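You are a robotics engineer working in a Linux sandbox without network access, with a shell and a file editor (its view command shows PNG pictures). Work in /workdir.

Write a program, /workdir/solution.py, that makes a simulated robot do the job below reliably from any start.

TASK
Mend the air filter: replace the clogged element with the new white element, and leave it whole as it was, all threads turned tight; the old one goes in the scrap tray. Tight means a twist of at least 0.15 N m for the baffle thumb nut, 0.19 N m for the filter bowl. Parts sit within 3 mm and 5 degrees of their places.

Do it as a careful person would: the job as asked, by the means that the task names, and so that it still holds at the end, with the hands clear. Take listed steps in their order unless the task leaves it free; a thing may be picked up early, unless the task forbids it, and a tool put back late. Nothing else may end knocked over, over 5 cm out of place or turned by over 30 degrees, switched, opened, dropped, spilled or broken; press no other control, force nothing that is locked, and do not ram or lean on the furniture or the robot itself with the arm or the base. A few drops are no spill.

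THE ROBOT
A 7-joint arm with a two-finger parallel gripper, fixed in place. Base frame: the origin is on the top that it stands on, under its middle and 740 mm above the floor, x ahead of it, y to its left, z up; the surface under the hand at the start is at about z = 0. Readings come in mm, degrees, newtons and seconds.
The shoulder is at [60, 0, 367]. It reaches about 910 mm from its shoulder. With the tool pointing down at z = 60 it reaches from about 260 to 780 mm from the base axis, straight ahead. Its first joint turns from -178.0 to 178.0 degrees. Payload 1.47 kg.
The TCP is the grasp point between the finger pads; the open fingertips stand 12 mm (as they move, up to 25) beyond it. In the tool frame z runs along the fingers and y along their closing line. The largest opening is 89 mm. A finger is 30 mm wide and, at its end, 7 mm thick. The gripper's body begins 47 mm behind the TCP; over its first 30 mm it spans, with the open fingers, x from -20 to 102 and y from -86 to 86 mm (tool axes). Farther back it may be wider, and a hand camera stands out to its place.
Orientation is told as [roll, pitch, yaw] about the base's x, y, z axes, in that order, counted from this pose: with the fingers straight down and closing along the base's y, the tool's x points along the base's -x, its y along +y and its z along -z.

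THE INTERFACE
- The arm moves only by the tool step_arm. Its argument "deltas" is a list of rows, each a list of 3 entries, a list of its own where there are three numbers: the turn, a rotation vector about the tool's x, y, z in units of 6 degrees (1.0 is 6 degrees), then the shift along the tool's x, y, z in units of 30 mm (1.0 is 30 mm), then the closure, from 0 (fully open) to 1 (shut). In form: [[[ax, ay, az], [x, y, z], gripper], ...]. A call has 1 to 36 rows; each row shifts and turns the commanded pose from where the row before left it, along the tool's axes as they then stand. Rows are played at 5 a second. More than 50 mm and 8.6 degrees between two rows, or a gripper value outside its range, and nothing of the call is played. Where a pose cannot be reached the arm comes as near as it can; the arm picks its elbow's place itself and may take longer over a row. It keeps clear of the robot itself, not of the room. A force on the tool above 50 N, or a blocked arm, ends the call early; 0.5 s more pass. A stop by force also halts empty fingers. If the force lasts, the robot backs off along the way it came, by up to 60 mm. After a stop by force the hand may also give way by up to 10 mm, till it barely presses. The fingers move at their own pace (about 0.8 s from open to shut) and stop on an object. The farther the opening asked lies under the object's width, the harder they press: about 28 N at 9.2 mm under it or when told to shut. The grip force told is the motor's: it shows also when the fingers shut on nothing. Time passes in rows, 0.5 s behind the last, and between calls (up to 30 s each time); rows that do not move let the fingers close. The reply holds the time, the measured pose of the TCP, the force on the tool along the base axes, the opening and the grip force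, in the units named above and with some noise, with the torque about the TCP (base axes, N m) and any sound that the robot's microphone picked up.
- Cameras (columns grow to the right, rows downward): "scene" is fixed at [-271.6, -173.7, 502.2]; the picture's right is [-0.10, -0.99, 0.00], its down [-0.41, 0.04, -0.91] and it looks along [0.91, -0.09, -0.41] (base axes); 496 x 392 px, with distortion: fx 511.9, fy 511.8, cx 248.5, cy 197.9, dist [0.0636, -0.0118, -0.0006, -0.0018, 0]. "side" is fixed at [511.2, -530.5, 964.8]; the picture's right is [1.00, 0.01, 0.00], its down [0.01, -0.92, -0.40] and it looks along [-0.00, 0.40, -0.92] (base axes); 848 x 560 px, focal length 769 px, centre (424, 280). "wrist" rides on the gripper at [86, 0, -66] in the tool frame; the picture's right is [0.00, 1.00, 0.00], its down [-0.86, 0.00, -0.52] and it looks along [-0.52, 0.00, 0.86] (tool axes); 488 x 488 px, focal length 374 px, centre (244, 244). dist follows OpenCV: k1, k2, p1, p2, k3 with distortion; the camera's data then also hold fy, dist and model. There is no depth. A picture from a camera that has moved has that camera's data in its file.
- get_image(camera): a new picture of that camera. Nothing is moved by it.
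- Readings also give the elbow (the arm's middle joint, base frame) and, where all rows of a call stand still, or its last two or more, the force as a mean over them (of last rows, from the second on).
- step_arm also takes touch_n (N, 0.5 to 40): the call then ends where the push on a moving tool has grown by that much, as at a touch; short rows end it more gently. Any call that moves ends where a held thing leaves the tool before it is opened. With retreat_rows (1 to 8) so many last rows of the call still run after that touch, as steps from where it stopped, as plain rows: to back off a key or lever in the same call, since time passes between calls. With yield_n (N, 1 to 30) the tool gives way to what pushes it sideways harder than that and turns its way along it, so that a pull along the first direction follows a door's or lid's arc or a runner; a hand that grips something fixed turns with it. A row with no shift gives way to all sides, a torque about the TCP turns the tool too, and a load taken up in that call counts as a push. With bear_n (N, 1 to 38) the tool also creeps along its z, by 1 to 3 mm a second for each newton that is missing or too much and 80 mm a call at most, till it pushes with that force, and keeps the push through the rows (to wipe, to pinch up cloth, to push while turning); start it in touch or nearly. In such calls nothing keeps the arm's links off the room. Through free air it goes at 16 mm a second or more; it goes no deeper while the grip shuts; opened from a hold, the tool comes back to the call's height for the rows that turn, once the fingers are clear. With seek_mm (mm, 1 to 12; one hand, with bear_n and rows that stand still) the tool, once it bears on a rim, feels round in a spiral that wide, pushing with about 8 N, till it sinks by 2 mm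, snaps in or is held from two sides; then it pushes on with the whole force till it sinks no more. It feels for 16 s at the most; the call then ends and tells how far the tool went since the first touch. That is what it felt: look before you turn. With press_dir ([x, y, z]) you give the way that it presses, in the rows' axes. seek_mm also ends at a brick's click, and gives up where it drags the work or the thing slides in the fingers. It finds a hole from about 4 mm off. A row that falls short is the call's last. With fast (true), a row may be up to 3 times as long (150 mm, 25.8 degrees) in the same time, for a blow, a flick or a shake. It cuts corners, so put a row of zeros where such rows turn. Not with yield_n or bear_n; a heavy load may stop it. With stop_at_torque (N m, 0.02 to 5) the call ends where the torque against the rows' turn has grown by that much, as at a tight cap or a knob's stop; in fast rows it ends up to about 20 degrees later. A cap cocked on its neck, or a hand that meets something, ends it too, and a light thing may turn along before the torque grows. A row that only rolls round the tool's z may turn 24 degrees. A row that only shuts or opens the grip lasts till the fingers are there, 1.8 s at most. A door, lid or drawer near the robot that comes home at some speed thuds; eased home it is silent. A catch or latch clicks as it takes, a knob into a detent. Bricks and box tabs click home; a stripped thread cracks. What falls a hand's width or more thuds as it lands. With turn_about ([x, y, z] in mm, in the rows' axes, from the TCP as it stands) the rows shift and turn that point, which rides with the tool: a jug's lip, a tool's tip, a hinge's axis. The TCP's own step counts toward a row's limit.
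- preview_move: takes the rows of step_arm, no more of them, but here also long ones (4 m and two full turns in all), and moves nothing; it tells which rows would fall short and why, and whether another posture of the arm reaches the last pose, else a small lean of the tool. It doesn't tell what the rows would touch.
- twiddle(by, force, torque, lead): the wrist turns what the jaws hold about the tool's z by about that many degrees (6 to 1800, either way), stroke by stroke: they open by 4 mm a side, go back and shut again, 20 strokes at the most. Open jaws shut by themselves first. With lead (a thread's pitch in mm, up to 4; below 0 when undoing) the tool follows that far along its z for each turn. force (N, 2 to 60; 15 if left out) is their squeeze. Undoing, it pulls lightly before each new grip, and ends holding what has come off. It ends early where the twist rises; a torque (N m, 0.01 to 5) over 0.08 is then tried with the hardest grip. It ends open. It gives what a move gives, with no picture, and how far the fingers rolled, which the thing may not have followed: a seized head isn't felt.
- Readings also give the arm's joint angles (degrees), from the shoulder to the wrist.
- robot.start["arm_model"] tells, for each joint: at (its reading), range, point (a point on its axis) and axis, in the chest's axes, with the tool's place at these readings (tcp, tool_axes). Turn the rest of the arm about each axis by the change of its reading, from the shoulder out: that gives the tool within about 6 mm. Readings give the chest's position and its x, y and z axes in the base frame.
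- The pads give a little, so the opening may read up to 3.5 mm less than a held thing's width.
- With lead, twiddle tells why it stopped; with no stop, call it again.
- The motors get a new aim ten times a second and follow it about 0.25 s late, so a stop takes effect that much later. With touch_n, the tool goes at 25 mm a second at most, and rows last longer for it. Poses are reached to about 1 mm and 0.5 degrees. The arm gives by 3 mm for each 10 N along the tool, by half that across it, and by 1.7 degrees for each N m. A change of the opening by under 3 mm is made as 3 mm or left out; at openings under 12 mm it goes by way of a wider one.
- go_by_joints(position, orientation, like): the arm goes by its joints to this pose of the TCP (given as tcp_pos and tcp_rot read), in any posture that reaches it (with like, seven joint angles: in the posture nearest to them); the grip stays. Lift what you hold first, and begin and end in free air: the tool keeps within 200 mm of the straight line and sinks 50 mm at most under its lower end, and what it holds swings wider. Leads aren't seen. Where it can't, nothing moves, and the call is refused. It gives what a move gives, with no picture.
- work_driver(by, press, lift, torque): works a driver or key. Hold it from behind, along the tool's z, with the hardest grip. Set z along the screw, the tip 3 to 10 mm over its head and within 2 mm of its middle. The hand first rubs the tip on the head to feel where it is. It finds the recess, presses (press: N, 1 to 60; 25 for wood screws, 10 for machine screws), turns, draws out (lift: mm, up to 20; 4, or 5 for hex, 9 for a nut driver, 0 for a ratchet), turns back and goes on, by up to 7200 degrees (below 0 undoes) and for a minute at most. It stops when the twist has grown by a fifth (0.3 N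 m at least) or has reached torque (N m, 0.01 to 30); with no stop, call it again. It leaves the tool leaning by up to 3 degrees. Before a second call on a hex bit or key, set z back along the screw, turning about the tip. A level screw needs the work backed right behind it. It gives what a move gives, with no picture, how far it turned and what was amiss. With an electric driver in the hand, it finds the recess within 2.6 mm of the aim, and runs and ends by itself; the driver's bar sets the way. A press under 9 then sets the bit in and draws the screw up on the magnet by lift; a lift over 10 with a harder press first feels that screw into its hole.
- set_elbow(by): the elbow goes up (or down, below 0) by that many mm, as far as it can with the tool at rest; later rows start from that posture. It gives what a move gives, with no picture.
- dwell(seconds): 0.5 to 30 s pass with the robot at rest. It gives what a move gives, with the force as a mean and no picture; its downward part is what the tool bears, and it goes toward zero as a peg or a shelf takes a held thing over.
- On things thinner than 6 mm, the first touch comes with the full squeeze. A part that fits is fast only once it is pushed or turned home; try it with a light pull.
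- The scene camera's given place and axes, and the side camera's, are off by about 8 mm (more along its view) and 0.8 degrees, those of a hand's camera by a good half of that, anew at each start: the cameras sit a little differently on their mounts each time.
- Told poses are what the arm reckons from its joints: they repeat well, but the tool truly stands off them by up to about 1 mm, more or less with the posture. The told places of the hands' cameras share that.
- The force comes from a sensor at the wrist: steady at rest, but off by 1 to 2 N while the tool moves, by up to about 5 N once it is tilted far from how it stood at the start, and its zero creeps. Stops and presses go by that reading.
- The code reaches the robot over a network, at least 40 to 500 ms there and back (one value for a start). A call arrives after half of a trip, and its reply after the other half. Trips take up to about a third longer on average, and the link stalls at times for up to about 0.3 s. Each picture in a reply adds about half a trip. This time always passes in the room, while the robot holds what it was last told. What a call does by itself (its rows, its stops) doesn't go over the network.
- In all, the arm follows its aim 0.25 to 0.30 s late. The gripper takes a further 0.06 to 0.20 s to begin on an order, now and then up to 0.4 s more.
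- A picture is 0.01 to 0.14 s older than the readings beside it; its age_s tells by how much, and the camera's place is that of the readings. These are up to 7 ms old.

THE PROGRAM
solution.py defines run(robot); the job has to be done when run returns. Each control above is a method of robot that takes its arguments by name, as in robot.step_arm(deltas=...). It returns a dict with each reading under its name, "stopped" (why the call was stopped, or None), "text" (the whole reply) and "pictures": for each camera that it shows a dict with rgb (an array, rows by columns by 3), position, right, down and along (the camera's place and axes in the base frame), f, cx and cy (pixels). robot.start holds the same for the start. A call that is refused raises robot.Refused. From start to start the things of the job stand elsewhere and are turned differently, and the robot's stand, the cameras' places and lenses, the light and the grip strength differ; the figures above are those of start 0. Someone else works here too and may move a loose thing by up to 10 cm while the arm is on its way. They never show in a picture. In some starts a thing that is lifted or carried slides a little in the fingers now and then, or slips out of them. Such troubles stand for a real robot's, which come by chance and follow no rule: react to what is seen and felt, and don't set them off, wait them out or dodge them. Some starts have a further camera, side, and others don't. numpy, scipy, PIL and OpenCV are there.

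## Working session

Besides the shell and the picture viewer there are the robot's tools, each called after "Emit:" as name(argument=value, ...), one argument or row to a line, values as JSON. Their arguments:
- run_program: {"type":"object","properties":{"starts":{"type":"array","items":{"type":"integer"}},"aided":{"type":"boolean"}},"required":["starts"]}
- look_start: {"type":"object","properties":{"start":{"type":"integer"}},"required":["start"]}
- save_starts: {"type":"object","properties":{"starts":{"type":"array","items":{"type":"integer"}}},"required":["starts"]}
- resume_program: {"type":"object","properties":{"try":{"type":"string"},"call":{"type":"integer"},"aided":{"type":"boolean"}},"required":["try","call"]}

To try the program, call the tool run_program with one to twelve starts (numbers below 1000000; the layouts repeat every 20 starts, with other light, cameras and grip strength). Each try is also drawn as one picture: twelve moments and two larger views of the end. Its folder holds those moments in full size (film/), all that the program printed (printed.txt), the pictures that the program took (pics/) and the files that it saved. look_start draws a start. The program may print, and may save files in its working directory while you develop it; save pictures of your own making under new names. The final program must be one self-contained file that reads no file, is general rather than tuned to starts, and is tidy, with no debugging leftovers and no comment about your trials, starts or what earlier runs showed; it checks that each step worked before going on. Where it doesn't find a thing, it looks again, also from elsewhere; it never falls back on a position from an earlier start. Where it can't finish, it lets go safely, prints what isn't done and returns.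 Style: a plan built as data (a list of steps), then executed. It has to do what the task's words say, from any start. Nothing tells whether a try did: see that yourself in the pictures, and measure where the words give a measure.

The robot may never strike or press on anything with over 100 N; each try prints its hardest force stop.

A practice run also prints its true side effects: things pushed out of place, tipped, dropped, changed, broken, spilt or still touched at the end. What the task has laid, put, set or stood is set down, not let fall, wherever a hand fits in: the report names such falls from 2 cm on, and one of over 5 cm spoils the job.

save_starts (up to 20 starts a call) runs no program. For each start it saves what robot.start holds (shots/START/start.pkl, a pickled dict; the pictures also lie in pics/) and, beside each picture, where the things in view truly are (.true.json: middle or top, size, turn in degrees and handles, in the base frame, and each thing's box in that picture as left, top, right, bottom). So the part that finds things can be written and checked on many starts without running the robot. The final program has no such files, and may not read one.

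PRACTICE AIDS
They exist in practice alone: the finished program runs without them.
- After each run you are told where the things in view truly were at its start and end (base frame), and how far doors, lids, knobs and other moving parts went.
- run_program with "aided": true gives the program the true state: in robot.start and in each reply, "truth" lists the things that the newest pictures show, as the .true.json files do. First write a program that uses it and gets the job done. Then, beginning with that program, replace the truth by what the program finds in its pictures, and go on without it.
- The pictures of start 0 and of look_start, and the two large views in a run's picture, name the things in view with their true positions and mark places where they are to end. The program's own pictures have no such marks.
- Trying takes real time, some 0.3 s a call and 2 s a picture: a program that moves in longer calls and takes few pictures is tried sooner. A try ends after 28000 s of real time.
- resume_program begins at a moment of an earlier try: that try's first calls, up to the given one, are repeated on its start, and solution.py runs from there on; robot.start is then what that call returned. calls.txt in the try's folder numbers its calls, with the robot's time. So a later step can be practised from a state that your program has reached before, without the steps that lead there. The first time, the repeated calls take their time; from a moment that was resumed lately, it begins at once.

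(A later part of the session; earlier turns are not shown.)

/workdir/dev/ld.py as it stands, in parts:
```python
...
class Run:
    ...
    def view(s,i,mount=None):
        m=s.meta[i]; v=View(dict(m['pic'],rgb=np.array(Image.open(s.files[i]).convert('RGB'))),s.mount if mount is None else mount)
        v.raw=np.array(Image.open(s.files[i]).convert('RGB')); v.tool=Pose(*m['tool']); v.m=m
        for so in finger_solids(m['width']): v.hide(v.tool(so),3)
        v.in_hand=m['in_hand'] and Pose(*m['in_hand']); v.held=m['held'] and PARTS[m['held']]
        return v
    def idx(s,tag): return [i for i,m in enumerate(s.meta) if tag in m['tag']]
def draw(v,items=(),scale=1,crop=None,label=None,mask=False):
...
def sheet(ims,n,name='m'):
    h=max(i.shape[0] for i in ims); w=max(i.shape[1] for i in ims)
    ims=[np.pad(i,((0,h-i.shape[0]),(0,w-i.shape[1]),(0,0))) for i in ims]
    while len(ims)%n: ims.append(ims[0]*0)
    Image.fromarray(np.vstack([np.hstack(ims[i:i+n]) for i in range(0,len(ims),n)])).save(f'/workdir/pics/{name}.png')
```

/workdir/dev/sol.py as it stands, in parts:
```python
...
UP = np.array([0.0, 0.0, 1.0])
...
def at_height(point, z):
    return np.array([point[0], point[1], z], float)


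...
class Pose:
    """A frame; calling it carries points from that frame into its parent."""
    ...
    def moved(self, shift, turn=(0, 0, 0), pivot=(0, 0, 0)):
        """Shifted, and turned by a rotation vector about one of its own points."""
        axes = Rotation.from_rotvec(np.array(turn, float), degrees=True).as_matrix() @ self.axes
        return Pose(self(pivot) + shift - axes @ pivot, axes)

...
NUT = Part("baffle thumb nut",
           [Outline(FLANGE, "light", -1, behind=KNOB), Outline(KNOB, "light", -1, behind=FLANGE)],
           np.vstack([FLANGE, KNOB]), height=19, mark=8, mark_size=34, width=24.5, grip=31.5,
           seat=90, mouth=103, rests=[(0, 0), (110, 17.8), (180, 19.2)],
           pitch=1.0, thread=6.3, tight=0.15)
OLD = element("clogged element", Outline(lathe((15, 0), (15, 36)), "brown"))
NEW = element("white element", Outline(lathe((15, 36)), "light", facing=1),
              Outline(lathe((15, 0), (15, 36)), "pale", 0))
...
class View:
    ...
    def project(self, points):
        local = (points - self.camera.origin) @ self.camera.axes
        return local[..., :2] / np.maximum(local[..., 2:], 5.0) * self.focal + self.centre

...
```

View /workdir/pics/m.png

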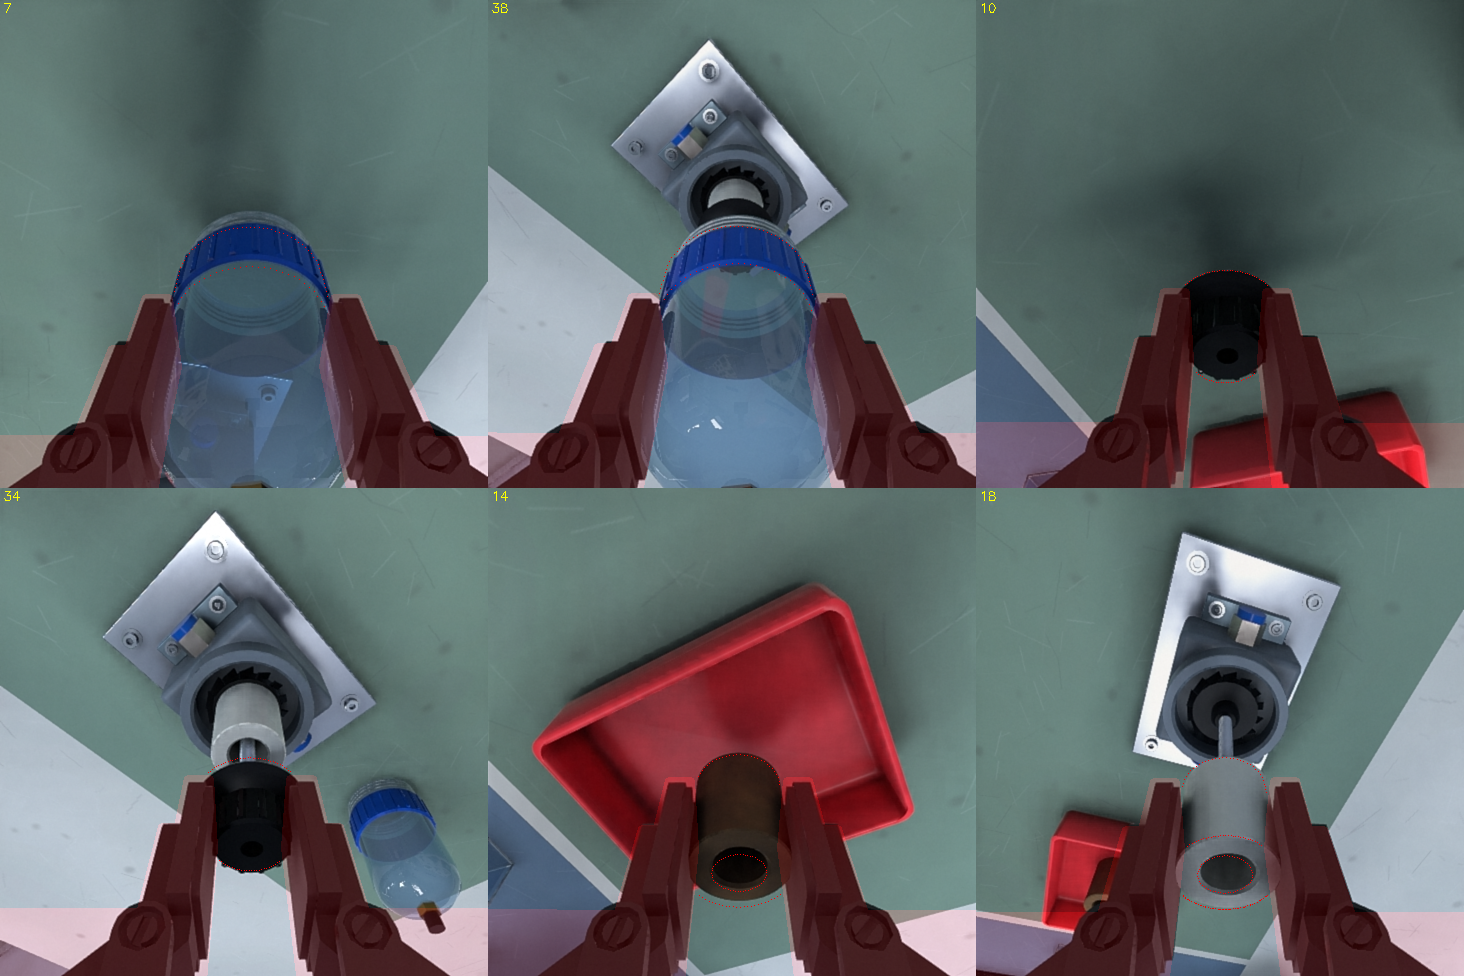

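```bash
cd /workdir/runs && cat > ../dev/lg.sh <<'E'
#!/bin/bash
# lg.sh RUN from to
awk -v a=$2 -v b=$3 '{n=substr($1,2)+0} n>=a&&n<=b' /workdir/runs/$1/log.txt | sed -E 's/ J \[[^]]*\]//; s/, /,/g; s/\.0([],])/\1/g; s/ call / /' | cut -c1-${4:-230}
E
chmod +x ../dev/lg.sh; ../dev/lg.sh 010_start0 183 194; echo ...; ../dev/lg.sh 010_start0 224 259 300
```

```text
[183 336s] PIC 34 put_on>measure_held>look
[183 336s] SEE held baffle thumb nut True [-1.4,0,31.7] [-0.046,-0.005,-0.999] ([496,-227.8,116.6],1.3,67) true ([496,-226,128],118,1)
[184 337s] put_on [495,-224.1,139.8] [0,-2.4,-87.5] F [-0.2,-0.2,-0.1] Tz -0.01 w 24.1 28.3 ([495,-224,119],109,2)
[185 340s] put_on>feel [494.9,-225.4,125.9] [0,-2.8,-87.6] F [1.4,-3.7,-2.6] Tz -0.01 w 24.1 28.1 stopped in row 10: the force on the tool changed by as much as was asked; the commanded pose now lies on the row's line,as far along
[186 342s] screw_tight>wind_back>release>open_to [494.9,-225.3,125.8] [0,-2.8,-87.5] F [0.4,0.3,0.1] Tz -0.01 w 36.4 0.1 
[187 343s] screw_tight>wind_back [494.9,-226.8,127] [0,0,-87.5] F [0.4,0.1,0.1] Tz -0.02 w 36.4 0.0 
[188 345s] screw_tight>wind_back>grip>open_to [494.8,-226.7,127] [0,0,-87.5] F [0.1,0.2,0.4] Tz -0.02 w 24.1 28.0 
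[189 348s] screw_tight [494.9,-226.4,126.3] [-0.1,-0.2,32.3] F [-1.7,1,4.9] Tz 0.01 w 24.1 27.6 ([495,-226,105],95,0)
[190 350s] screw_tight>wind_back>release>open_to [494.9,-226.4,126.3] [-0.1,-0.2,32.1] F [0.2,-0.2,0.4] Tz -0.02 w 36.4 0.0 
[191 353s] screw_tight>wind_back [495.6,-226.1,123.4] [0.1,-0.1,-87.3] F [0.6,-0.1,-0.2] Tz -0.03 w 36.4 0.1 
[192 355s] screw_tight>wind_back>grip>open_to [495.1,-226.4,123.5] [0,0,-87.6] F [-1.8,-0.2,0.9] Tz -0.01 w 24.1 28.0 
[193 358s] screw_tight [495.1,-226.3,122.9] [0.1,-0.2,32.3] F [-1.4,0.8,2.9] Tz 0.01 w 24.1 27.6 ([495,-226,104],95,0)
[194 360s] screw_tight>wind_back>release>open_to [494.9,-226.4,121.8] [0.1,-0.2,32.3] F [0.4,0.2,0.3] Tz -0.02 w 36.4 0.1 
...
[224 433s] screw_tight>wind_back>grip>open_to [495.2,-226.5,121.5] [-0.2,-0.1,-167.2] F [-0.2,1.4,0.6] Tz -0.01 w 24.8 28.1 
[225 434s] screw_tight [495.1,-226.6,121.5] [-0.2,-0.1,-171.2] F [0.2,0.5,0.3] Tz 0.09 w 24.8 28.1 ([495,-226,99],90,0)
[226 435s] screw_tight [495.1,-226.6,121.5] [-0.2,-0.1,-175.1] F [-0.5,0.4,0.5] Tz 0.12 w 24.4 27.3 ([495,-226,99],90,0)
[227 436s] screw_tight [495.3,-226.6,121.5] [-0.2,-0.1,-179] F [0.9,-0.5,0] Tz 0.15 w 24.4 28.0 ([495,-226,99],90,0)
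[228 437s] screw_tight [495.3,-226.6,121.5] [-0.2,-0.1,177] F [0.2,0.3,0.8] Tz 0.2 w 24.1 28.1 ([495,-226,99],90,0)
[229 438s] screw_tight [495.4,-226.7,121.5] [-0.2,0,173.2] F [0.6,-0.8,-0.1] Tz 0.19 w 24.1 28.1 ([495,-226,99],90,0)
[230 439s] screw_tight [495.5,-226.7,121.4] [-0.2,0,169.4] F [0.8,-0.6,0] Tz 0.22 w 24.4 27.8 ([495,-226,99],90,0)
[231 440s] screw_tight [495.4,-226.7,121.4] [-0.1,0,165.4] F [0.4,-0.7,0.3] Tz 0.31 w 24.4 28.1 ([495,-226,99],90,0)
[232 441s] screw_tight [495.6,-226.8,121.4] [-0.1,0,161.4] F [0.3,-1,0.1] Tz 0.36 w 24.4 28.1 ([495,-226,99],90,0)
[233 442s] screw_tight>release>open_to [495.5,-226.8,121.3] [-0.1,0,160.8] F [0.2,-0.2,-0.2] Tz -0.02 w 44.5 0.1 
[234 444s] screw_tight>confirm_seated [495.3,-226.9,144] [-0.1,0.1,160.8] F [0.2,0.2,0] Tz -0.01 w 44.5 0.0 
[235 444s] PIC 35 screw_tight>confirm_seated>look
[235 444s] settle baffle thumb nut ([494.5,-226.6,88.9],0.3,0) 0.82 true ([495,-226,99],90,0)
[235 444s] PRINT The baffle thumb nut is tight at 0.36 N m.
[236 446s] put_on>take>find>travel [602.9,-332.9,130.4] [-0.3,0.1,148.7] F [0.1,-0.2,-0.1] Tz -0.02 w 44.5 0.2 
[237 446s] PIC 36 put_on>take>find>look
[237 446s] settle filter bowl ([601.7,-332.9,0.7],0.6,0) 0.98 true ([602,-332,49],0,0)
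[237 446s] SEE spot filter bowl ([601.7,-332.9,0.7],0.6,0) true ([602,-332,49],0,0)
[238 448s] put_on>take>straddle>open_to [602.8,-332.9,130.4] [-0.3,0.1,148.7] F [0.1,-0.2,0.1] Tz -0.02 w 69.5 0.1 
[239 449s] put_on>take>straddle>travel [602.5,-332.6,133.6] [-0.3,0.2,148.7] F [0.2,-0.1,-0.2] Tz -0.01 w 69.5 0.1 
[240 453s] put_on>take>straddle>feel [602.5,-333.2,60.5] [-0.3,0.1,148.7] F [0.3,0.2,0] Tz -0.01 w 69.5 0.1 
[241 453s] PIC 37 put_on>take>look
[241 453s] settle filter bowl ([601.6,-333,0.4],1.4,0) 0.9 true ([602,-332,49],0,0)
[242 455s] put_on>take>grip>open_to [602.3,-333,60.1] [-0.3,0.2,148.7] F [0.1,0.4,0.3] Tz 0.0 w 49.1 27.9 
[243 457s] put_on>take>lift>feel [602.6,-332.8,71.9] [-0.2,0.1,148.7] F [0.1,0.2,-0.8] Tz -0.01 w 49.1 28.1 ([602,-332,61],12,0)
[244 462s] put_on>travel [495.4,-227.5,182.2] [0.1,1.8,-87.5] F [0.1,0,-0.3] Tz -0.02 w 49.1 26.8 ([495,-228,171],121,2)
[245 462s] PIC 38 put_on>measure_held>look
[245 462s] SEE held filter bowl True [1.2,-0,54.1] [0.053,-0.009,-0.999] ([495.4,-224.6,128.2],1.4,124) true ([496,-228,171],121,2)
[246 464s] put_on [495.5,-230.7,166.9] [0.2,2.9,-87] F [0.1,-0.3,-0.4] Tz 0.0 w 49.1 27.6 ([496,-231,156],105,3)
[247 467s] put_on>feel [495,-230,119] [0.1,3,-87.1] F [-0.8,0.9,0.5] Tz -0.02 w 49.1 27.8 stopped in row 15: the force on the tool changed by as much as was asked; the commanded pose now lies on the row's line,as far along as the tool got ([495,-230,108],57,3)
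[248 470s] put_on>press [494.7,-226.3,112.5] [0.3,2.2,-87.4] F [0.5,-0.3,0.6] Tz -0.03 w 49.1 27.2 the tool went since the first touch: [-1,2.9,-5.7] stopped in row 6: it sank and bears again,or is held from two sides; the commanded pose is now the measured one ([495,-226,101],52,0)
[249 471s] put_on>feel [494.7,-226.3,112.4] [0.2,2.2,-87.4] F [0.7,-0.3,0.6] Tz -0.01 w 49.1 27.5 stopped in row 2: the force on the tool changed by as much as was asked; the commanded pose now lies on the row's line,as far along as the tool got ([495,-226,101],52,0)
[250 489s] put_on>press [494.9,-226.3,111.1] [0.2,2.2,-88.1] F [4,4.5,6.3] Tz 0.01 w 48.8 27.6 the tool went since the first touch: [-0.1,0.1,-1.6] ([495,-226,101],52,0)
[251 490s] put_on>feel [494.9,-226.3,111.1] [0.2,2.2,-88.2] F [0.5,0.3,0.3] Tz 0.0 w 48.8 27.5 stopped in row 2: the force on the tool changed by as much as was asked; the commanded pose now lies on the row's line,as far along as the tool got ([495,-226,101],52,0)
[252 507s] put_on>press [495,-226.6,109.7] [-0.2,2.7,-89.8] F [-2.7,-2.4,9.2] Tz -0.06 w 49.1 28.4 the tool went since the first touch: [0.1,-0.2,-1.3] ([495,-226,101],52,0)
[252 507s] PRINT Trouble: the filter bowl does not go down into its place.
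[253 509s] regroup [495,-226.6,109.7] [-0.2,2.7,-89.8] F [-2.6,-2.4,9.3] Tz -0.06 w 49.1 28.1 ([495,-226,101],52,0)
[254 511s] regroup>feel [495,-226.6,109.7] [-0.2,2.6,-89.9] F [0.5,-2.7,-0.6] Tz -0.03 w 49.1 27.5 stopped in row 4: the force on the tool changed by as much as was asked; the commanded pose now lies on the row's line,as far along as the tool got ([495,-226,101],52,0)
[255 512s] put_on>travel [495.1,-224.2,116.9] [-0.3,3,-89.1] F [-2,0.2,4.1] Tz -0.06 w 48.8 27.8 stops so far: 1,the hardest at 50 N stopped in row 3: the force on the tool passed its limit at 50 N (the readings are from after the stop); the commanded pose is now the measured one ([495,-226,101],52,
[255 512s] PRINT Trouble: the arm did not get there (stopped in row 3: the force on the tool passed its limit at 50 N (the readings are from after the stop); the commanded pose is now the measured one).
[256 514s] regroup [495.1,-224.2,116.9] [-0.3,2.9,-89.1] F [-1.6,0,3.3] Tz -0.05 w 48.8 28.2 stops so far: 1,the hardest at 50 N ([495,-226,101],52,0)
[257 515s] regroup>feel [495,-224.2,116.9] [-0.2,2.9,-89.1] F [0.3,-1.2,-0.1] Tz -0.03 w 48.8 27.7 stops so far: 1,the hardest at 50 N stopped in row 3: the force on the tool changed by as much as was asked; the commanded pose now lies on the row's line,as far along as the tool got ([495,-226,101],5
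[258 516s] put_on>travel [494.8,-223.9,118.1] [-0.3,3.2,-88.6] F [-0.6,-0.1,2] Tz 0.0 w 48.8 28.0 stops so far: 2,the hardest at 50 N stopped in row 3: the force on the tool passed its limit at 50 N (the readings are from after the stop); the commanded pose is now the measured one ([495,-226,101],52
[258 516s] PRINT Trouble: the arm did not get there (stopped in row 3: the force on the tool passed its limit at 50 N (the readings are from after the stop); the commanded pose is now the measured one).
[259 518s] regroup [495.1,-224,118.1] [-0.2,3.2,-88.6] F [0.1,-0.3,-0.1] Tz 0.0 w 48.8 27.8 stops so far: 2,the hardest at 50 N ([495,-226,101],52,0)
```

```bash
cd /workdir/runs && ../dev/lg.sh 010_start1 128 154 300; echo; grep -E '^\[(3[3-5]|7[6-8]) ' 010_start2/log.txt | cut -c1-400;  ../dev/lg.sh 010_start2 168 172
```

```text
[128 235s] put_on>confirm_seated [422.5,-156,125.2] [0,0.2,157.1] F [0,-0.1,0.2] Tz 0.0 w 49.5 0.1 
[129 235s] PIC 19 put_on>confirm_seated>look
[129 235s] settle white element ([423.4,-155.7,54.2],0.4,0) 0.88 true ([424,-156,72],54,0)
[130 238s] put_on>take>find>travel [657.8,-199,109.7] [0.1,0,161.9] F [-0.1,0,0.2] Tz 0.0 w 49.5 0.1 
[131 238s] PIC 20 put_on>take>find>look
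[131 238s] settle baffle thumb nut ([658.2,-198.8,-1.8],0.4,0) 1.0 true ([659,-200,10],0,0)
[131 238s] SEE spot baffle thumb nut ([658.2,-198.8,-1.8],0.4,0) true ([659,-200,10],0,0)
[132 240s] put_on>take>straddle>open_to [658,-199,110] [0.1,0.1,161.9] F [0.1,-0.1,0.4] Tz 0.01 w 44.4 0.1 
[133 241s] put_on>take>straddle>travel [657.5,-199.7,52.5] [0.1,0.1,161.9] F [0,-0.1,0.5] Tz 0.01 w 44.4 0.1 
[134 243s] put_on>take>straddle>feel [657.2,-199.6,30] [0.1,0.1,161.9] F [-0.1,-0.1,0.6] Tz 0.0 w 44.4 0.1 
[135 243s] PIC 21 put_on>take>look
[135 243s] settle baffle thumb nut ([657.4,-198.7,-1.5],0.2,0) 0.91 true ([659,-200,10],0,0)
[136 244s] put_on>take>grip>open_to [657.4,-199.6,30.3] [0.1,0.1,161.9] F [0,-0.1,0.8] Tz 0.0 w 24.0 24.2 
[137 246s] put_on>take>lift>feel [657.1,-198.8,42] [0.1,0.1,161.9] F [-0.1,0.1,0.1] Tz 0.0 w 24.0 23.5 ([658,-200,21],12,0)
[138 250s] put_on>travel [422.8,-155.4,148.8] [-0.2,0.5,-83.2] F [-0.1,0.1,0.2] Tz 0.0 w 24.0 24.3 ([423,-154,128],118,0)
[139 250s] PIC 22 put_on>measure_held>look
[139 250s] SEE held baffle thumb nut True [-1.4,0,33] [-0.008,-0.001,-1] ([422.8,-156.5,115.8],1,115) true ([423,-155,128],118,0)
[140 252s] put_on [423.4,-153.4,140.9] [0,-0.6,-83] F [-0.1,0.2,0.3] Tz 0.01 w 24.0 24.3 ([423,-153,120],110,1)
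[141 254s] put_on>feel [423.2,-153.4,133.4] [0,-0.6,-83] F [-0.1,0.1,0.9] Tz 0.0 w 24.0 23.7 stopped in row 8: the force on the tool changed by as much as was asked; the commanded pose now lies on the row's line,as far along as the tool got ([423,-153,112],103,1)
[142 259s] put_on>press [424.3,-156.1,126.1] [0.1,-0.7,-83.2] F [0.1,-0.1,0.9] Tz 0.0 w 24.0 23.6 the tool went since the first touch: [0.6,-2.5,-6.8] stopped in row 6: it sank and bears again,or is held from two sides; the commanded pose is now the measured one ([424,-156,105],96,0)
[143 260s] put_on>feel [424.3,-156.1,126.1] [0.1,-0.7,-83.2] F [-1,0.3,3.2] Tz 0.0 w 24.0 24.1 ([424,-156,105],96,0)
[143 260s] PRINT Trouble: the baffle thumb nut does not go down into its place.
[144 262s] regroup [424.3,-156.1,126.1] [0.1,-0.7,-83.2] F [-1,0.4,3.1] Tz 0.0 w 24.0 24.6 ([424,-156,105],96,0)
[145 263s] regroup>release>open_to [424.2,-156.1,125.3] [0.1,-0.7,-83.2] F [-0.1,0,0.3] Tz 0.01 w 44.4 0.1 
[146 266s] regroup>feel [424.4,-156.8,185.3] [0.1,-0.7,-83.2] F [-0.2,0,0.2] Tz 0.0 w 44.4 0.1 
[147 270s] put_on>take>find>travel [424.6,-158.4,194.9] [0,-0.1,156.4] F [-0.3,0.1,0.3] Tz 0.0 w 44.4 0.2 
[148 270s] PIC 23 put_on>take>find>look
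[148 270s] settle baffle thumb nut ([422.6,-154.4,93],0.3,115) 0.92 true ([424,-156,105],96,0)
[148 270s] SEE spot baffle thumb nut ([422.6,-154.4,93],0.3,115) true ([424,-156,105],96,0)
[149 272s] put_on>take>grip_on_filter>straddle>open_to [424.7,-158.3,194.9] [0,-0.1,156.6] F [-0.2,0.2,0.3] Tz 0.0 w 44.4 0.0 
[150 273s] put_on>take>grip_on_filter>straddle>travel [424.3,-155.5,147.3] [0,-0.1,157] F [-0.4,0.3,0.1] Tz -0.01 w 44.4 0.1 
[151 274s] put_on>take>grip_on_filter>straddle>feel [423.6,-155.7,124.8] [0,-0.1,157] F [-0.4,0,0.3] Tz 0.01 w 44.4 0.1 
[152 276s] put_on>take>grip_on_filter>grip>open_to [423.7,-155.3,124.7] [-0.1,0,157.1] F [0.4,1.8,0.6] Tz 0.02 w 24.0 23.4 
[153 277s] put_on>take>lift>feel [425.7,-156.3,131] [0,0.2,157] F [-2.4,0.6,12.5] Tz 0.01 w 24.0 24.1 stopped in row 3: the force on the tool changed by as much as was asked; the commanded pose now lies on the row's line,as far along as the tool got ([426,-157,112],102,1)
[153 277s] PRINT Trouble: the baffle thumb nut does not come free.
[154 279s] regroup [425.9,-156.3,131] [0,0.2,157] F [-2,0.4,12.2] Tz 0.01 w 24.0 24.1 ([426,-157,112],102,1)

[33 60s] call unscrew>feel [289.9, -511.1, 122.4] [0.2, -0.3, -125.9] F [-0.2, 0.1, -0.5] Tz 0.0 w 49.6 27.2 J [-88.0, 36.0, 24.0, 106.0, -21.0, 42.0, -106.0] ([290.0, -511.0, 112.0], 63.0, 0)
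[34 63s] call unscrew>lift>feel [290.7, -511.3, 182.2] [0.2, -0.3, -125.9] F [-0.3, -0.4, -0.6] Tz 0.02 w 49.6 27.8 J [-89.0, 30.0, 26.0, 105.0, -17.0, 49.0, -108.0] ([291.0, -511.0, 172.0], 122.0, 0)
[35 66s] call park>travel [453.7, -299.8, 177.4] [0.3, 0.0, 172.6] F [0.1, 0.0, -0.8] Tz 0.02 w 49.6 27.5 J [-62.0, 19.0, 25.0, 122.0, -12.0, 42.0, -21.0] ([454.0, -300.0, 167.0], 118.0, 0)
[35 66s] PRINT Trouble: the arm did not get there (out of reach).
[76 143s] call unscrew [290.4, -509.2, 128.9] [0.0, 0.0, -125.8] F [1.8, -0.3, 0.2] Tz 0.0 w 24.3 27.9 J [-95.0, 38.0, 32.0, 106.0, -28.0, 44.0, -102.0] ([290.0, -510.0, 104.0], 95.0, 0)
[77 144s] call unscrew>wind_back>release>open_to [289.3, -509.8, 129.9] [0.0, -0.1, -125.8] F [-0.3, -0.3, -0.2] Tz 0.02 w 36.5 0.1 J [-95.0, 38.0, 32.0, 106.0, -28.0, 45.0, -102.0] 
[78 147s] call unscrew>wind_back [289.6, -509.6, 130.0] [-0.1, -0.2, -5.9] F [0.1, -0.4, 0.2] Tz 0.03 w 36.5 0.0 J [-52.0, 33.0, -14.0, 107.0, 12.0, 41.0, 112.0] 
[78 147s] PRINT Trouble: the arm did not get there (out of reach).
[168 276s] PIC 28 put_on>take>find>look
[168 276s] settle white element ([228.7,-376.4,0.1],0.5,0) 0.85 true ([229,-376,18],0,0)
[168 276s] SEE spot white element ([228.7,-376.4,0.1],0.5,0) true ([229,-376,18],0,0)
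[169 277s] put_on>take>straddle>open_to [228.6,-376.3,110.2] [-0.2,0.1,154.1] F [0.2,-0.6,-0.2] Tz 0.01 w 50.0 0.1 
[170 277s] put_on>take>straddle>travel [229.6,-376.6,71.6] [-0.2,0,154.1] F [0,-0.1,0.3] Tz 0.01 w 50.0 0.1 
[171 279s] put_on>take>straddle>feel [229.1,-375.8,38.7] [-0.2,0.1,154.1] F [0.4,-0.2,0] Tz 0.02 w 50.0 0.1 
[172 279s] PIC 29 put_on>take>look
[172 279s] settle white element ([228,-376,-0.3],1.3,0) 0.49 true ([229,-376,18],0,0)
[172 279s] PRINT Trouble: the white element is no longer between the fingers.
```

```bash
cd /workdir/runs && grep SEE 010_start2/log.txt | head -4;  ../dev/lg.sh 010_start2 15 90 170 | grep -v -E 'PIC|settle'
```

```text
[8 8s] SEE calib ([290.3, -510.5, 46.0], 0.0, 90) [-0.02, 1.0, 5.12, -0.39, 0.15, 0.06] 0.96 true ([290.0, -510.0, 95.0], 46.0, 0)
[15 15s] SEE calib ([290.2, -510.3, 46.0], 0.0, 91) [-0.45, 2.34, 5.08, -0.2, 0.3, -0.16] 0.93 true ([290.0, -510.0, 95.0], 46.0, 0)
[15 15s] SEE leaflet ([467.0, -588.1, 0.0], 0.0, -87)
[15 15s] SEE tray ([327.8, -313.2, 0.0], 0.0, 91) true [330.0, -315.0, 15.0]
[15 15s] SEE calib ([290.2,-510.3,46],0,91) [-0.45,2.34,5.08,-0.2,0.3,-0.16] 0.93 true ([290,-510,95],46,0)
[15 15s] SEE leaflet ([467,-588.1,0],0,-87)
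[15 15s] SEE tray ([327.8,-313.2,0],0,91) true [330,-315,15]
[15 15s] SEE spot white element ([248.1,-682.4,-0.7],0.9,0) true ([246,-680,18],0,0)
[16 22s] unscrew>grip_on_filter>straddle>open_to [290.2,-511.1,178.7] [-0.1,0.1,-5.8] F [-0.2,-0.1,0.2] Tz 0.01 w 69.9 0.0 
[17 23s] unscrew>grip_on_filter>straddle>travel [290.2,-511.1,178.7] [-0.1,0.1,-5.8] F [-0.2,0.3,0.1] Tz 0.01 w 69.9 0.1 
[18 26s] unscrew>grip_on_filter>straddle>feel [290.6,-511.2,105.2] [-0.1,0.1,-5.8] F [-0.1,-0.1,-0.1] Tz 0.01 w 69.9 0.1 
[19 28s] unscrew>grip_on_filter>grip>open_to [290.5,-510,105.2] [0.1,-0.1,-5.8] F [-0.4,2.8,1.2] Tz -0.02 w 49.6 27.9 
[20 31s] unscrew [289.8,-510.3,107.3] [0.1,-0.5,-125.9] F [-1.5,2.9,0.9] Tz 0.0 w 49.6 27.2 ([290,-510,97],48,0)
[21 32s] unscrew>wind_back>release>open_to [290.5,-511.2,107.5] [0.1,-0.4,-125.9] F [0,0.1,0.1] Tz 0.01 w 61.6 0.1 
[22 36s] unscrew>wind_back [289.4,-512,107.9] [-0.1,-0.2,-6.4] F [-0.3,-0.1,0] Tz 0.01 w 61.6 0.0 
[23 37s] unscrew>wind_back>grip>open_to [291.1,-510.1,107.8] [0.1,0,-5.9] F [1.5,2.5,0.8] Tz -0.01 w 50.0 27.8 
[24 40s] unscrew [289.6,-510.8,109.5] [0,-0.2,-125.9] F [-0.7,2,-0.7] Tz 0.0 w 50.0 28.0 ([290,-510,99],50,0)
[25 41s] unscrew>wind_back>release>open_to [289.8,-511.2,110.1] [0,-0.2,-125.9] F [-0.3,-0.4,0.1] Tz 0.01 w 61.9 0.0 
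[26 44s] unscrew>wind_back [289.5,-511.1,109.7] [-0.1,-0.2,-6] F [-0.2,-0.1,0.1] Tz 0.0 w 61.9 0.0 
[27 46s] unscrew>wind_back>grip>open_to [290.4,-510.2,110.2] [0.1,-0.1,-5.9] F [-0.4,2.9,1.5] Tz 0.01 w 49.2 27.2 
[28 49s] unscrew [289.9,-510,112.2] [0,-0.2,-126] F [-1.5,3.7,1.5] Tz -0.04 w 49.2 27.1 ([290,-510,101],52,0)
[29 50s] unscrew>wind_back>release>open_to [289.8,-511.5,112] [0,-0.2,-125.9] F [-0.2,-0.1,-0.1] Tz 0.01 w 62.3 0.1 
[30 53s] unscrew>wind_back [290.3,-511.4,112] [-0.4,-0.2,-6] F [-0.3,-0.1,-0.1] Tz 0.01 w 62.3 0.1 
[31 55s] unscrew>wind_back>grip>open_to [290.5,-510.1,111.6] [-0.1,-0.1,-5.8] F [-0.7,3.7,1.6] Tz -0.01 w 49.6 27.6 
[32 58s] unscrew [290.1,-510.5,111.9] [-0.3,-0.1,-125.8] F [-1,2,-0.4] Tz 0.02 w 49.6 27.5 ([291,-510,102],52,0)
[33 60s] unscrew>feel [289.9,-511.1,122.4] [0.2,-0.3,-125.9] F [-0.2,0.1,-0.5] Tz 0.0 w 49.6 27.2 ([290,-511,112],63,0)
[34 63s] unscrew>lift>feel [290.7,-511.3,182.2] [0.2,-0.3,-125.9] F [-0.3,-0.4,-0.6] Tz 0.02 w 49.6 27.8 ([291,-511,172],122,0)
[35 66s] park>travel [453.7,-299.8,177.4] [0.3,0,172.6] F [0.1,0,-0.8] Tz 0.02 w 49.6 27.5 ([454,-300,167],118,0)
[35 66s] PRINT Trouble: the arm did not get there (out of reach).
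[36 68s] regroup [453.5,-299.8,177.3] [0.2,0,172.6] F [0.2,-0.1,-0.6] Tz 0.02 w 49.6 27.6 ([454,-300,167],118,0)
[37 69s] regroup>feel [453.1,-299.6,184.8] [0.3,0,172.6] F [0.1,-0.3,-0.6] Tz 0.01 w 49.6 27.2 ([454,-300,174],125,0)
[38 70s] park>travel [452.8,-298.7,180] [0.2,0,172.6] F [-0.2,-0.3,-0.7] Tz 0.02 w 49.6 27.5 ([454,-299,170],121,0)
[40 71s] park>set_down>travel [451.6,-298.7,85] [-0.1,-0.2,172.6] F [0,-0.2,-0.5] Tz 0.02 w 49.6 27.3 ([453,-299,74],25,0)
[41 71s] SEE held filter bowl True [0.7,-0,59.5] [0.015,-0.002,-1] ([452.1,-298.7,25.5],1.1,178) true ([453,-298,75],25,0)
[42 72s] park>set_down [451.2,-297.5,69.4] [0,0.8,172.6] F [0.2,0,-0.4] Tz 0.01 w 49.6 26.9 ([452,-298,59],10,1)
[43 75s] park>set_down>feel [451.5,-297.9,59.5] [0,0.8,172.6] F [0,0.4,0.1] Tz 0.0 w 49.6 27.4 stopped in row 8: the force on the tool changed by as much as was asked; th
[44 76s] park>set_down>release>open_to [451.4,-298,59.4] [0,0.8,172.6] F [-0.1,0.2,-0.3] Tz 0.01 w 69.9 0.1 
[45 77s] park>set_down [451,-297.7,130] [-0.2,0,172.6] F [-0.1,-0.2,-0.3] Tz 0.01 w 69.9 0.1 
[46 78s] park>find>travel [452.9,-298.2,130.1] [-0.2,0,172.6] F [0.1,0,0] Tz 0.02 w 69.9 0.1 
[47 78s] SEE spot filter bowl ([452.6,-298.8,0.5],0.3,0) true ([452,-298,49],0,0)
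[48 80s] unscrew>grip_on_filter>straddle>open_to [452.8,-298.1,129.9] [-0.2,0,172.6] F [0.1,-0.3,0] Tz 0.02 w 44.8 0.1 
[49 85s] unscrew>grip_on_filter>straddle>travel [289.8,-509.5,144.2] [0.2,-0.2,-6] F [-0.1,-0.5,-0.2] Tz 0.01 w 44.8 0.0 
[50 87s] unscrew>grip_on_filter>straddle>feel [289.6,-509.6,121.2] [0.2,-0.2,-5.9] F [0.1,-0.3,-0.2] Tz 0.01 w 44.8 0.0 
[51 88s] unscrew>grip_on_filter>grip>open_to [289.6,-510,121.6] [0.1,-0.2,-5.9] F [-0.4,-0.2,0.3] Tz -0.02 w 24.9 27.9 
[52 91s] unscrew [290.1,-509.8,122.3] [0,0,-125.7] F [1.8,-0.6,-2.2] Tz 0.04 w 24.9 28.3 ([290,-510,100],91,0)
[53 92s] unscrew>wind_back>release>open_to [290,-509.8,122.3] [-0.1,0.1,-125.6] F [0,-0.5,0.1] Tz 0.01 w 36.9 0.0 
[54 96s] unscrew>wind_back [288.6,-510,122.7] [0.1,0.1,-6.1] F [-0.1,0,-0.4] Tz -0.01 w 36.9 0.0 
[55 97s] unscrew>wind_back>grip>open_to [289.1,-509.9,123.2] [0,0,-6.1] F [-0.4,-0.6,-0.2] Tz -0.01 w 24.9 28.0 
[56 100s] unscrew [290.4,-509.4,123.9] [0,0,-125.6] F [1.9,0.4,-0.1] Tz 0.0 w 24.9 27.8 ([290,-510,101],91,0)
[57 101s] unscrew>wind_back>release>open_to [289.6,-509.7,123.9] [0,0,-126.1] F [-0.3,-0.2,-0.1] Tz 0.01 w 36.9 0.0 
[58 104s] unscrew>wind_back [289.7,-509.8,124.3] [0,0.1,-6] F [-0.1,-0.1,-0.1] Tz 0.01 w 36.9 0.1 
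[59 105s] unscrew>wind_back>grip>open_to [289.9,-509.8,124.3] [0,0.1,-5.9] F [-0.3,0,-0.2] Tz -0.01 w 24.9 28.3 
[60 108s] unscrew [290,-509.7,124.9] [0.1,0.1,-125.8] F [0.5,-0.1,0] Tz -0.01 w 24.9 27.7 ([290,-510,101],92,0)
[61 109s] unscrew>wind_back>release>open_to [289.5,-509.8,124.7] [0,0.1,-125.8] F [-0.2,-0.1,-0.2] Tz 0.01 w 36.9 0.2 
[62 113s] unscrew>wind_back [289.4,-509.7,124.8] [0.4,-0.1,-6.1] F [-0.3,-0.2,0] Tz 0.02 w 36.9 0.1 
[63 114s] unscrew>wind_back>grip>open_to [289.4,-509.9,124.9] [0.3,0,-6] F [-0.3,-1.1,0] Tz 0.0 w 24.9 27.5 
[64 117s] unscrew [290.1,-509.5,125.6] [0.2,0,-125.7] F [1.8,-0.3,0.1] Tz 0.04 w 24.9 27.6 ([290,-510,102],93,0)
[65 118s] unscrew>wind_back>release>open_to [289.5,-509.9,126.7] [0.2,0,-125.7] F [-0.3,-0.1,0] Tz 0.02 w 36.9 0.0 
[66 121s] unscrew>wind_back [289.9,-509.1,125.6] [0,-0.3,-6] F [0.1,0,-0.2] Tz 0.01 w 36.9 0.0 
[67 122s] unscrew>wind_back>grip>open_to [289.2,-509.8,126] [0,-0.2,-5.9] F [-0.3,-0.7,0.4] Tz -0.01 w 24.9 27.7 
[68 125s] unscrew [290.3,-509.3,126.6] [0,0,-125.6] F [1.5,-0.3,0.2] Tz 0.01 w 24.9 28.4 ([290,-510,103],93,0)
[69 126s] unscrew>wind_back>release>open_to [289.4,-509.9,127.5] [0,0,-125.7] F [-0.1,0,0.3] Tz 0.01 w 36.9 0.1 
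[70 130s] unscrew>wind_back [289.6,-510.2,126.9] [0.2,-0.1,-5.9] F [0,-0.3,-0.3] Tz 0.01 w 36.9 0.0 
[71 131s] unscrew>wind_back>grip>open_to [289.1,-509.9,127] [0.1,-0.1,-6.1] F [-0.4,-1.4,0.1] Tz 0.0 w 24.3 28.2 
[72 134s] unscrew [290.4,-509.4,127.8] [0,0,-125.7] F [1.9,-0.5,0.1] Tz 0.0 w 24.3 27.6 ([290,-510,103],94,0)
[73 135s] unscrew>wind_back>release>open_to [289.5,-509.7,128.7] [0,0,-125.7] F [-0.3,-0.5,-0.1] Tz 0.01 w 36.5 0.2 
[74 138s] unscrew>wind_back [289.3,-509.4,128.2] [0.1,-0.1,-6.1] F [-0.4,-0.2,-0.2] Tz 0.02 w 36.5 0.1 
[75 140s] unscrew>wind_back>grip>open_to [289.1,-509.6,128.2] [0,-0.1,-6] F [-0.3,-1.8,-0.1] Tz -0.01 w 24.3 28.0 
[76 143s] unscrew [290.4,-509.2,128.9] [0,0,-125.8] F [1.8,-0.3,0.2] Tz 0.0 w 24.3 27.9 ([290,-510,104],95,0)
[77 144s] unscrew>wind_back>release>open_to [289.3,-509.8,129.9] [0,-0.1,-125.8] F [-0.3,-0.3,-0.2] Tz 0.02 w 36.5 0.1 
[78 147s] unscrew>wind_back [289.6,-509.6,130] [-0.1,-0.2,-5.9] F [0.1,-0.4,0.2] Tz 0.03 w 36.5 0.0 
[78 147s] PRINT Trouble: the arm did not get there (out of reach).
[79 148s] regroup [289.3,-509.6,129.5] [-0.1,-0.2,-5.8] F [-0.5,-0.2,-0.2] Tz 0.03 w 36.5 0.1 
[80 151s] regroup>feel [289.4,-509.9,184.5] [0.2,0.1,-5.8] F [-0.1,-0.3,-0.2] Tz 0.02 w 36.5 0.1 
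[81 152s] unscrew>grip_on_filter>straddle>open_to [289.4,-510,184.5] [0.2,0.1,-5.8] F [-0.1,0,0.1] Tz 0.02 w 44.5 0.1 
[82 153s] unscrew>grip_on_filter>straddle>travel [289.2,-510.2,147.6] [0.3,0.1,-5.9] F [-0.4,-0.3,0] Tz 0.01 w 44.5 0.1 
[83 155s] unscrew>grip_on_filter>straddle>feel [289.9,-509.9,125.5] [0.2,0.1,-5.8] F [-0.1,-0.2,0.3] Tz 0.02 w 44.5 0.1 
[84 156s] unscrew>grip_on_filter>grip>open_to [289.8,-509.8,125.4] [0.2,0.1,-5.9] F [-0.7,1.2,1] Tz 0.0 w 24.3 27.5 
[85 159s] unscrew [290.1,-509.8,126.3] [-0.2,0,-125.7] F [1.3,0.3,-1.4] Tz 0.0 w 24.3 27.5 ([290,-510,105],95,0)
[86 160s] unscrew>wind_back>release>open_to [289.7,-510.8,127.2] [-0.2,0,-125.7] F [-0.2,-0.1,0.2] Tz 0.01 w 36.5 0.0 
[87 164s] unscrew>wind_back [289.3,-510.3,127.3] [0.3,0.1,-5.9] F [0,-0.3,0.2] Tz 0.02 w 36.5 0.2 
[88 165s] unscrew>wind_back>grip>open_to [289.5,-510.2,127.4] [0.3,0.1,-5.8] F [-0.2,0.7,0.2] Tz 0.0 w 24.3 28.4 
[89 168s] unscrew [290.1,-510.1,127.9] [-0.2,-0.1,-125.4] F [0.9,1.5,2.5] Tz 0.01 w 24.3 27.2 ([290,-510,105],96,0)
[90 169s] unscrew>wind_back>release>open_to [290,-509.8,126.9] [-0.2,-0.1,-125.9] F [-0.2,0,0.1] Tz 0.01 w 36.5 0.1 
```

```bash
cd /workdir && cat > dev/v1.py <<'E'
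from ld import *
ims=[]
for n in ('010_start0','010_start1','010_start2'):
    r=Run(n)
    i=r.idx('scrap>take>find')[0]; v=r.view(i); p=Pose(at_height(r.filter.origin,54)); c=v.project(p(18*UP)); ims.append(draw(v,[(OLD.outlines,p,(255,0,0))],2.5,(c[0]-60,c[1]-60,c[0]+60,c[1]+60)))
    i=r.idx('scrap>set_down')[0]; v=r.view(i); p=v.tool@v.in_hand.moved((0,0,0)); c=v.project(p(18*UP)); ims.append(draw(v,[],1.6,(c[0]-94,c[1]-84,c[0]+94,c[1]+104)))
    i=r.idx('park>find')[1]; v=r.view(i); p=Pose(at_height(v.m['truth'][NUT.name]['centre'],0)); c=v.project(p(8*UP)); v.raw=(255*(v.raw/255)**0.55).astype(np.uint8); ims.append(draw(v,[(NUT.outlines,p,(255,0,0))],3,(c[0]-50,c[1]-50,c[0]+50,c[1]+50)))
    i=r.idx('park>set_down')[1]; v=r.view(i); p=v.tool@v.in_hand; c=v.project(p(8*UP)); v.raw=(255*(v.raw/255)**0.55).astype(np.uint8); ims.append(draw(v,[(NUT.outlines,p,(255,0,0))],2,(c[0]-75,c[1]-75,c[0]+75,c[1]+75)))
    i=r.idx('put_on>take>look')[0]; v=r.view(i); p=Pose(at_height(v.m['truth'][NEW.name]['centre'],0)); c=v.project(p(18*UP)); ims.append(draw(v,[(NEW.outlines,p,(255,0,0))],1.6,(c[0]-94,c[1]-84,c[0]+94,c[1]+104)))
sheet(ims,5)
E
python3 dev/v1.py
```

```text
(no output)
```

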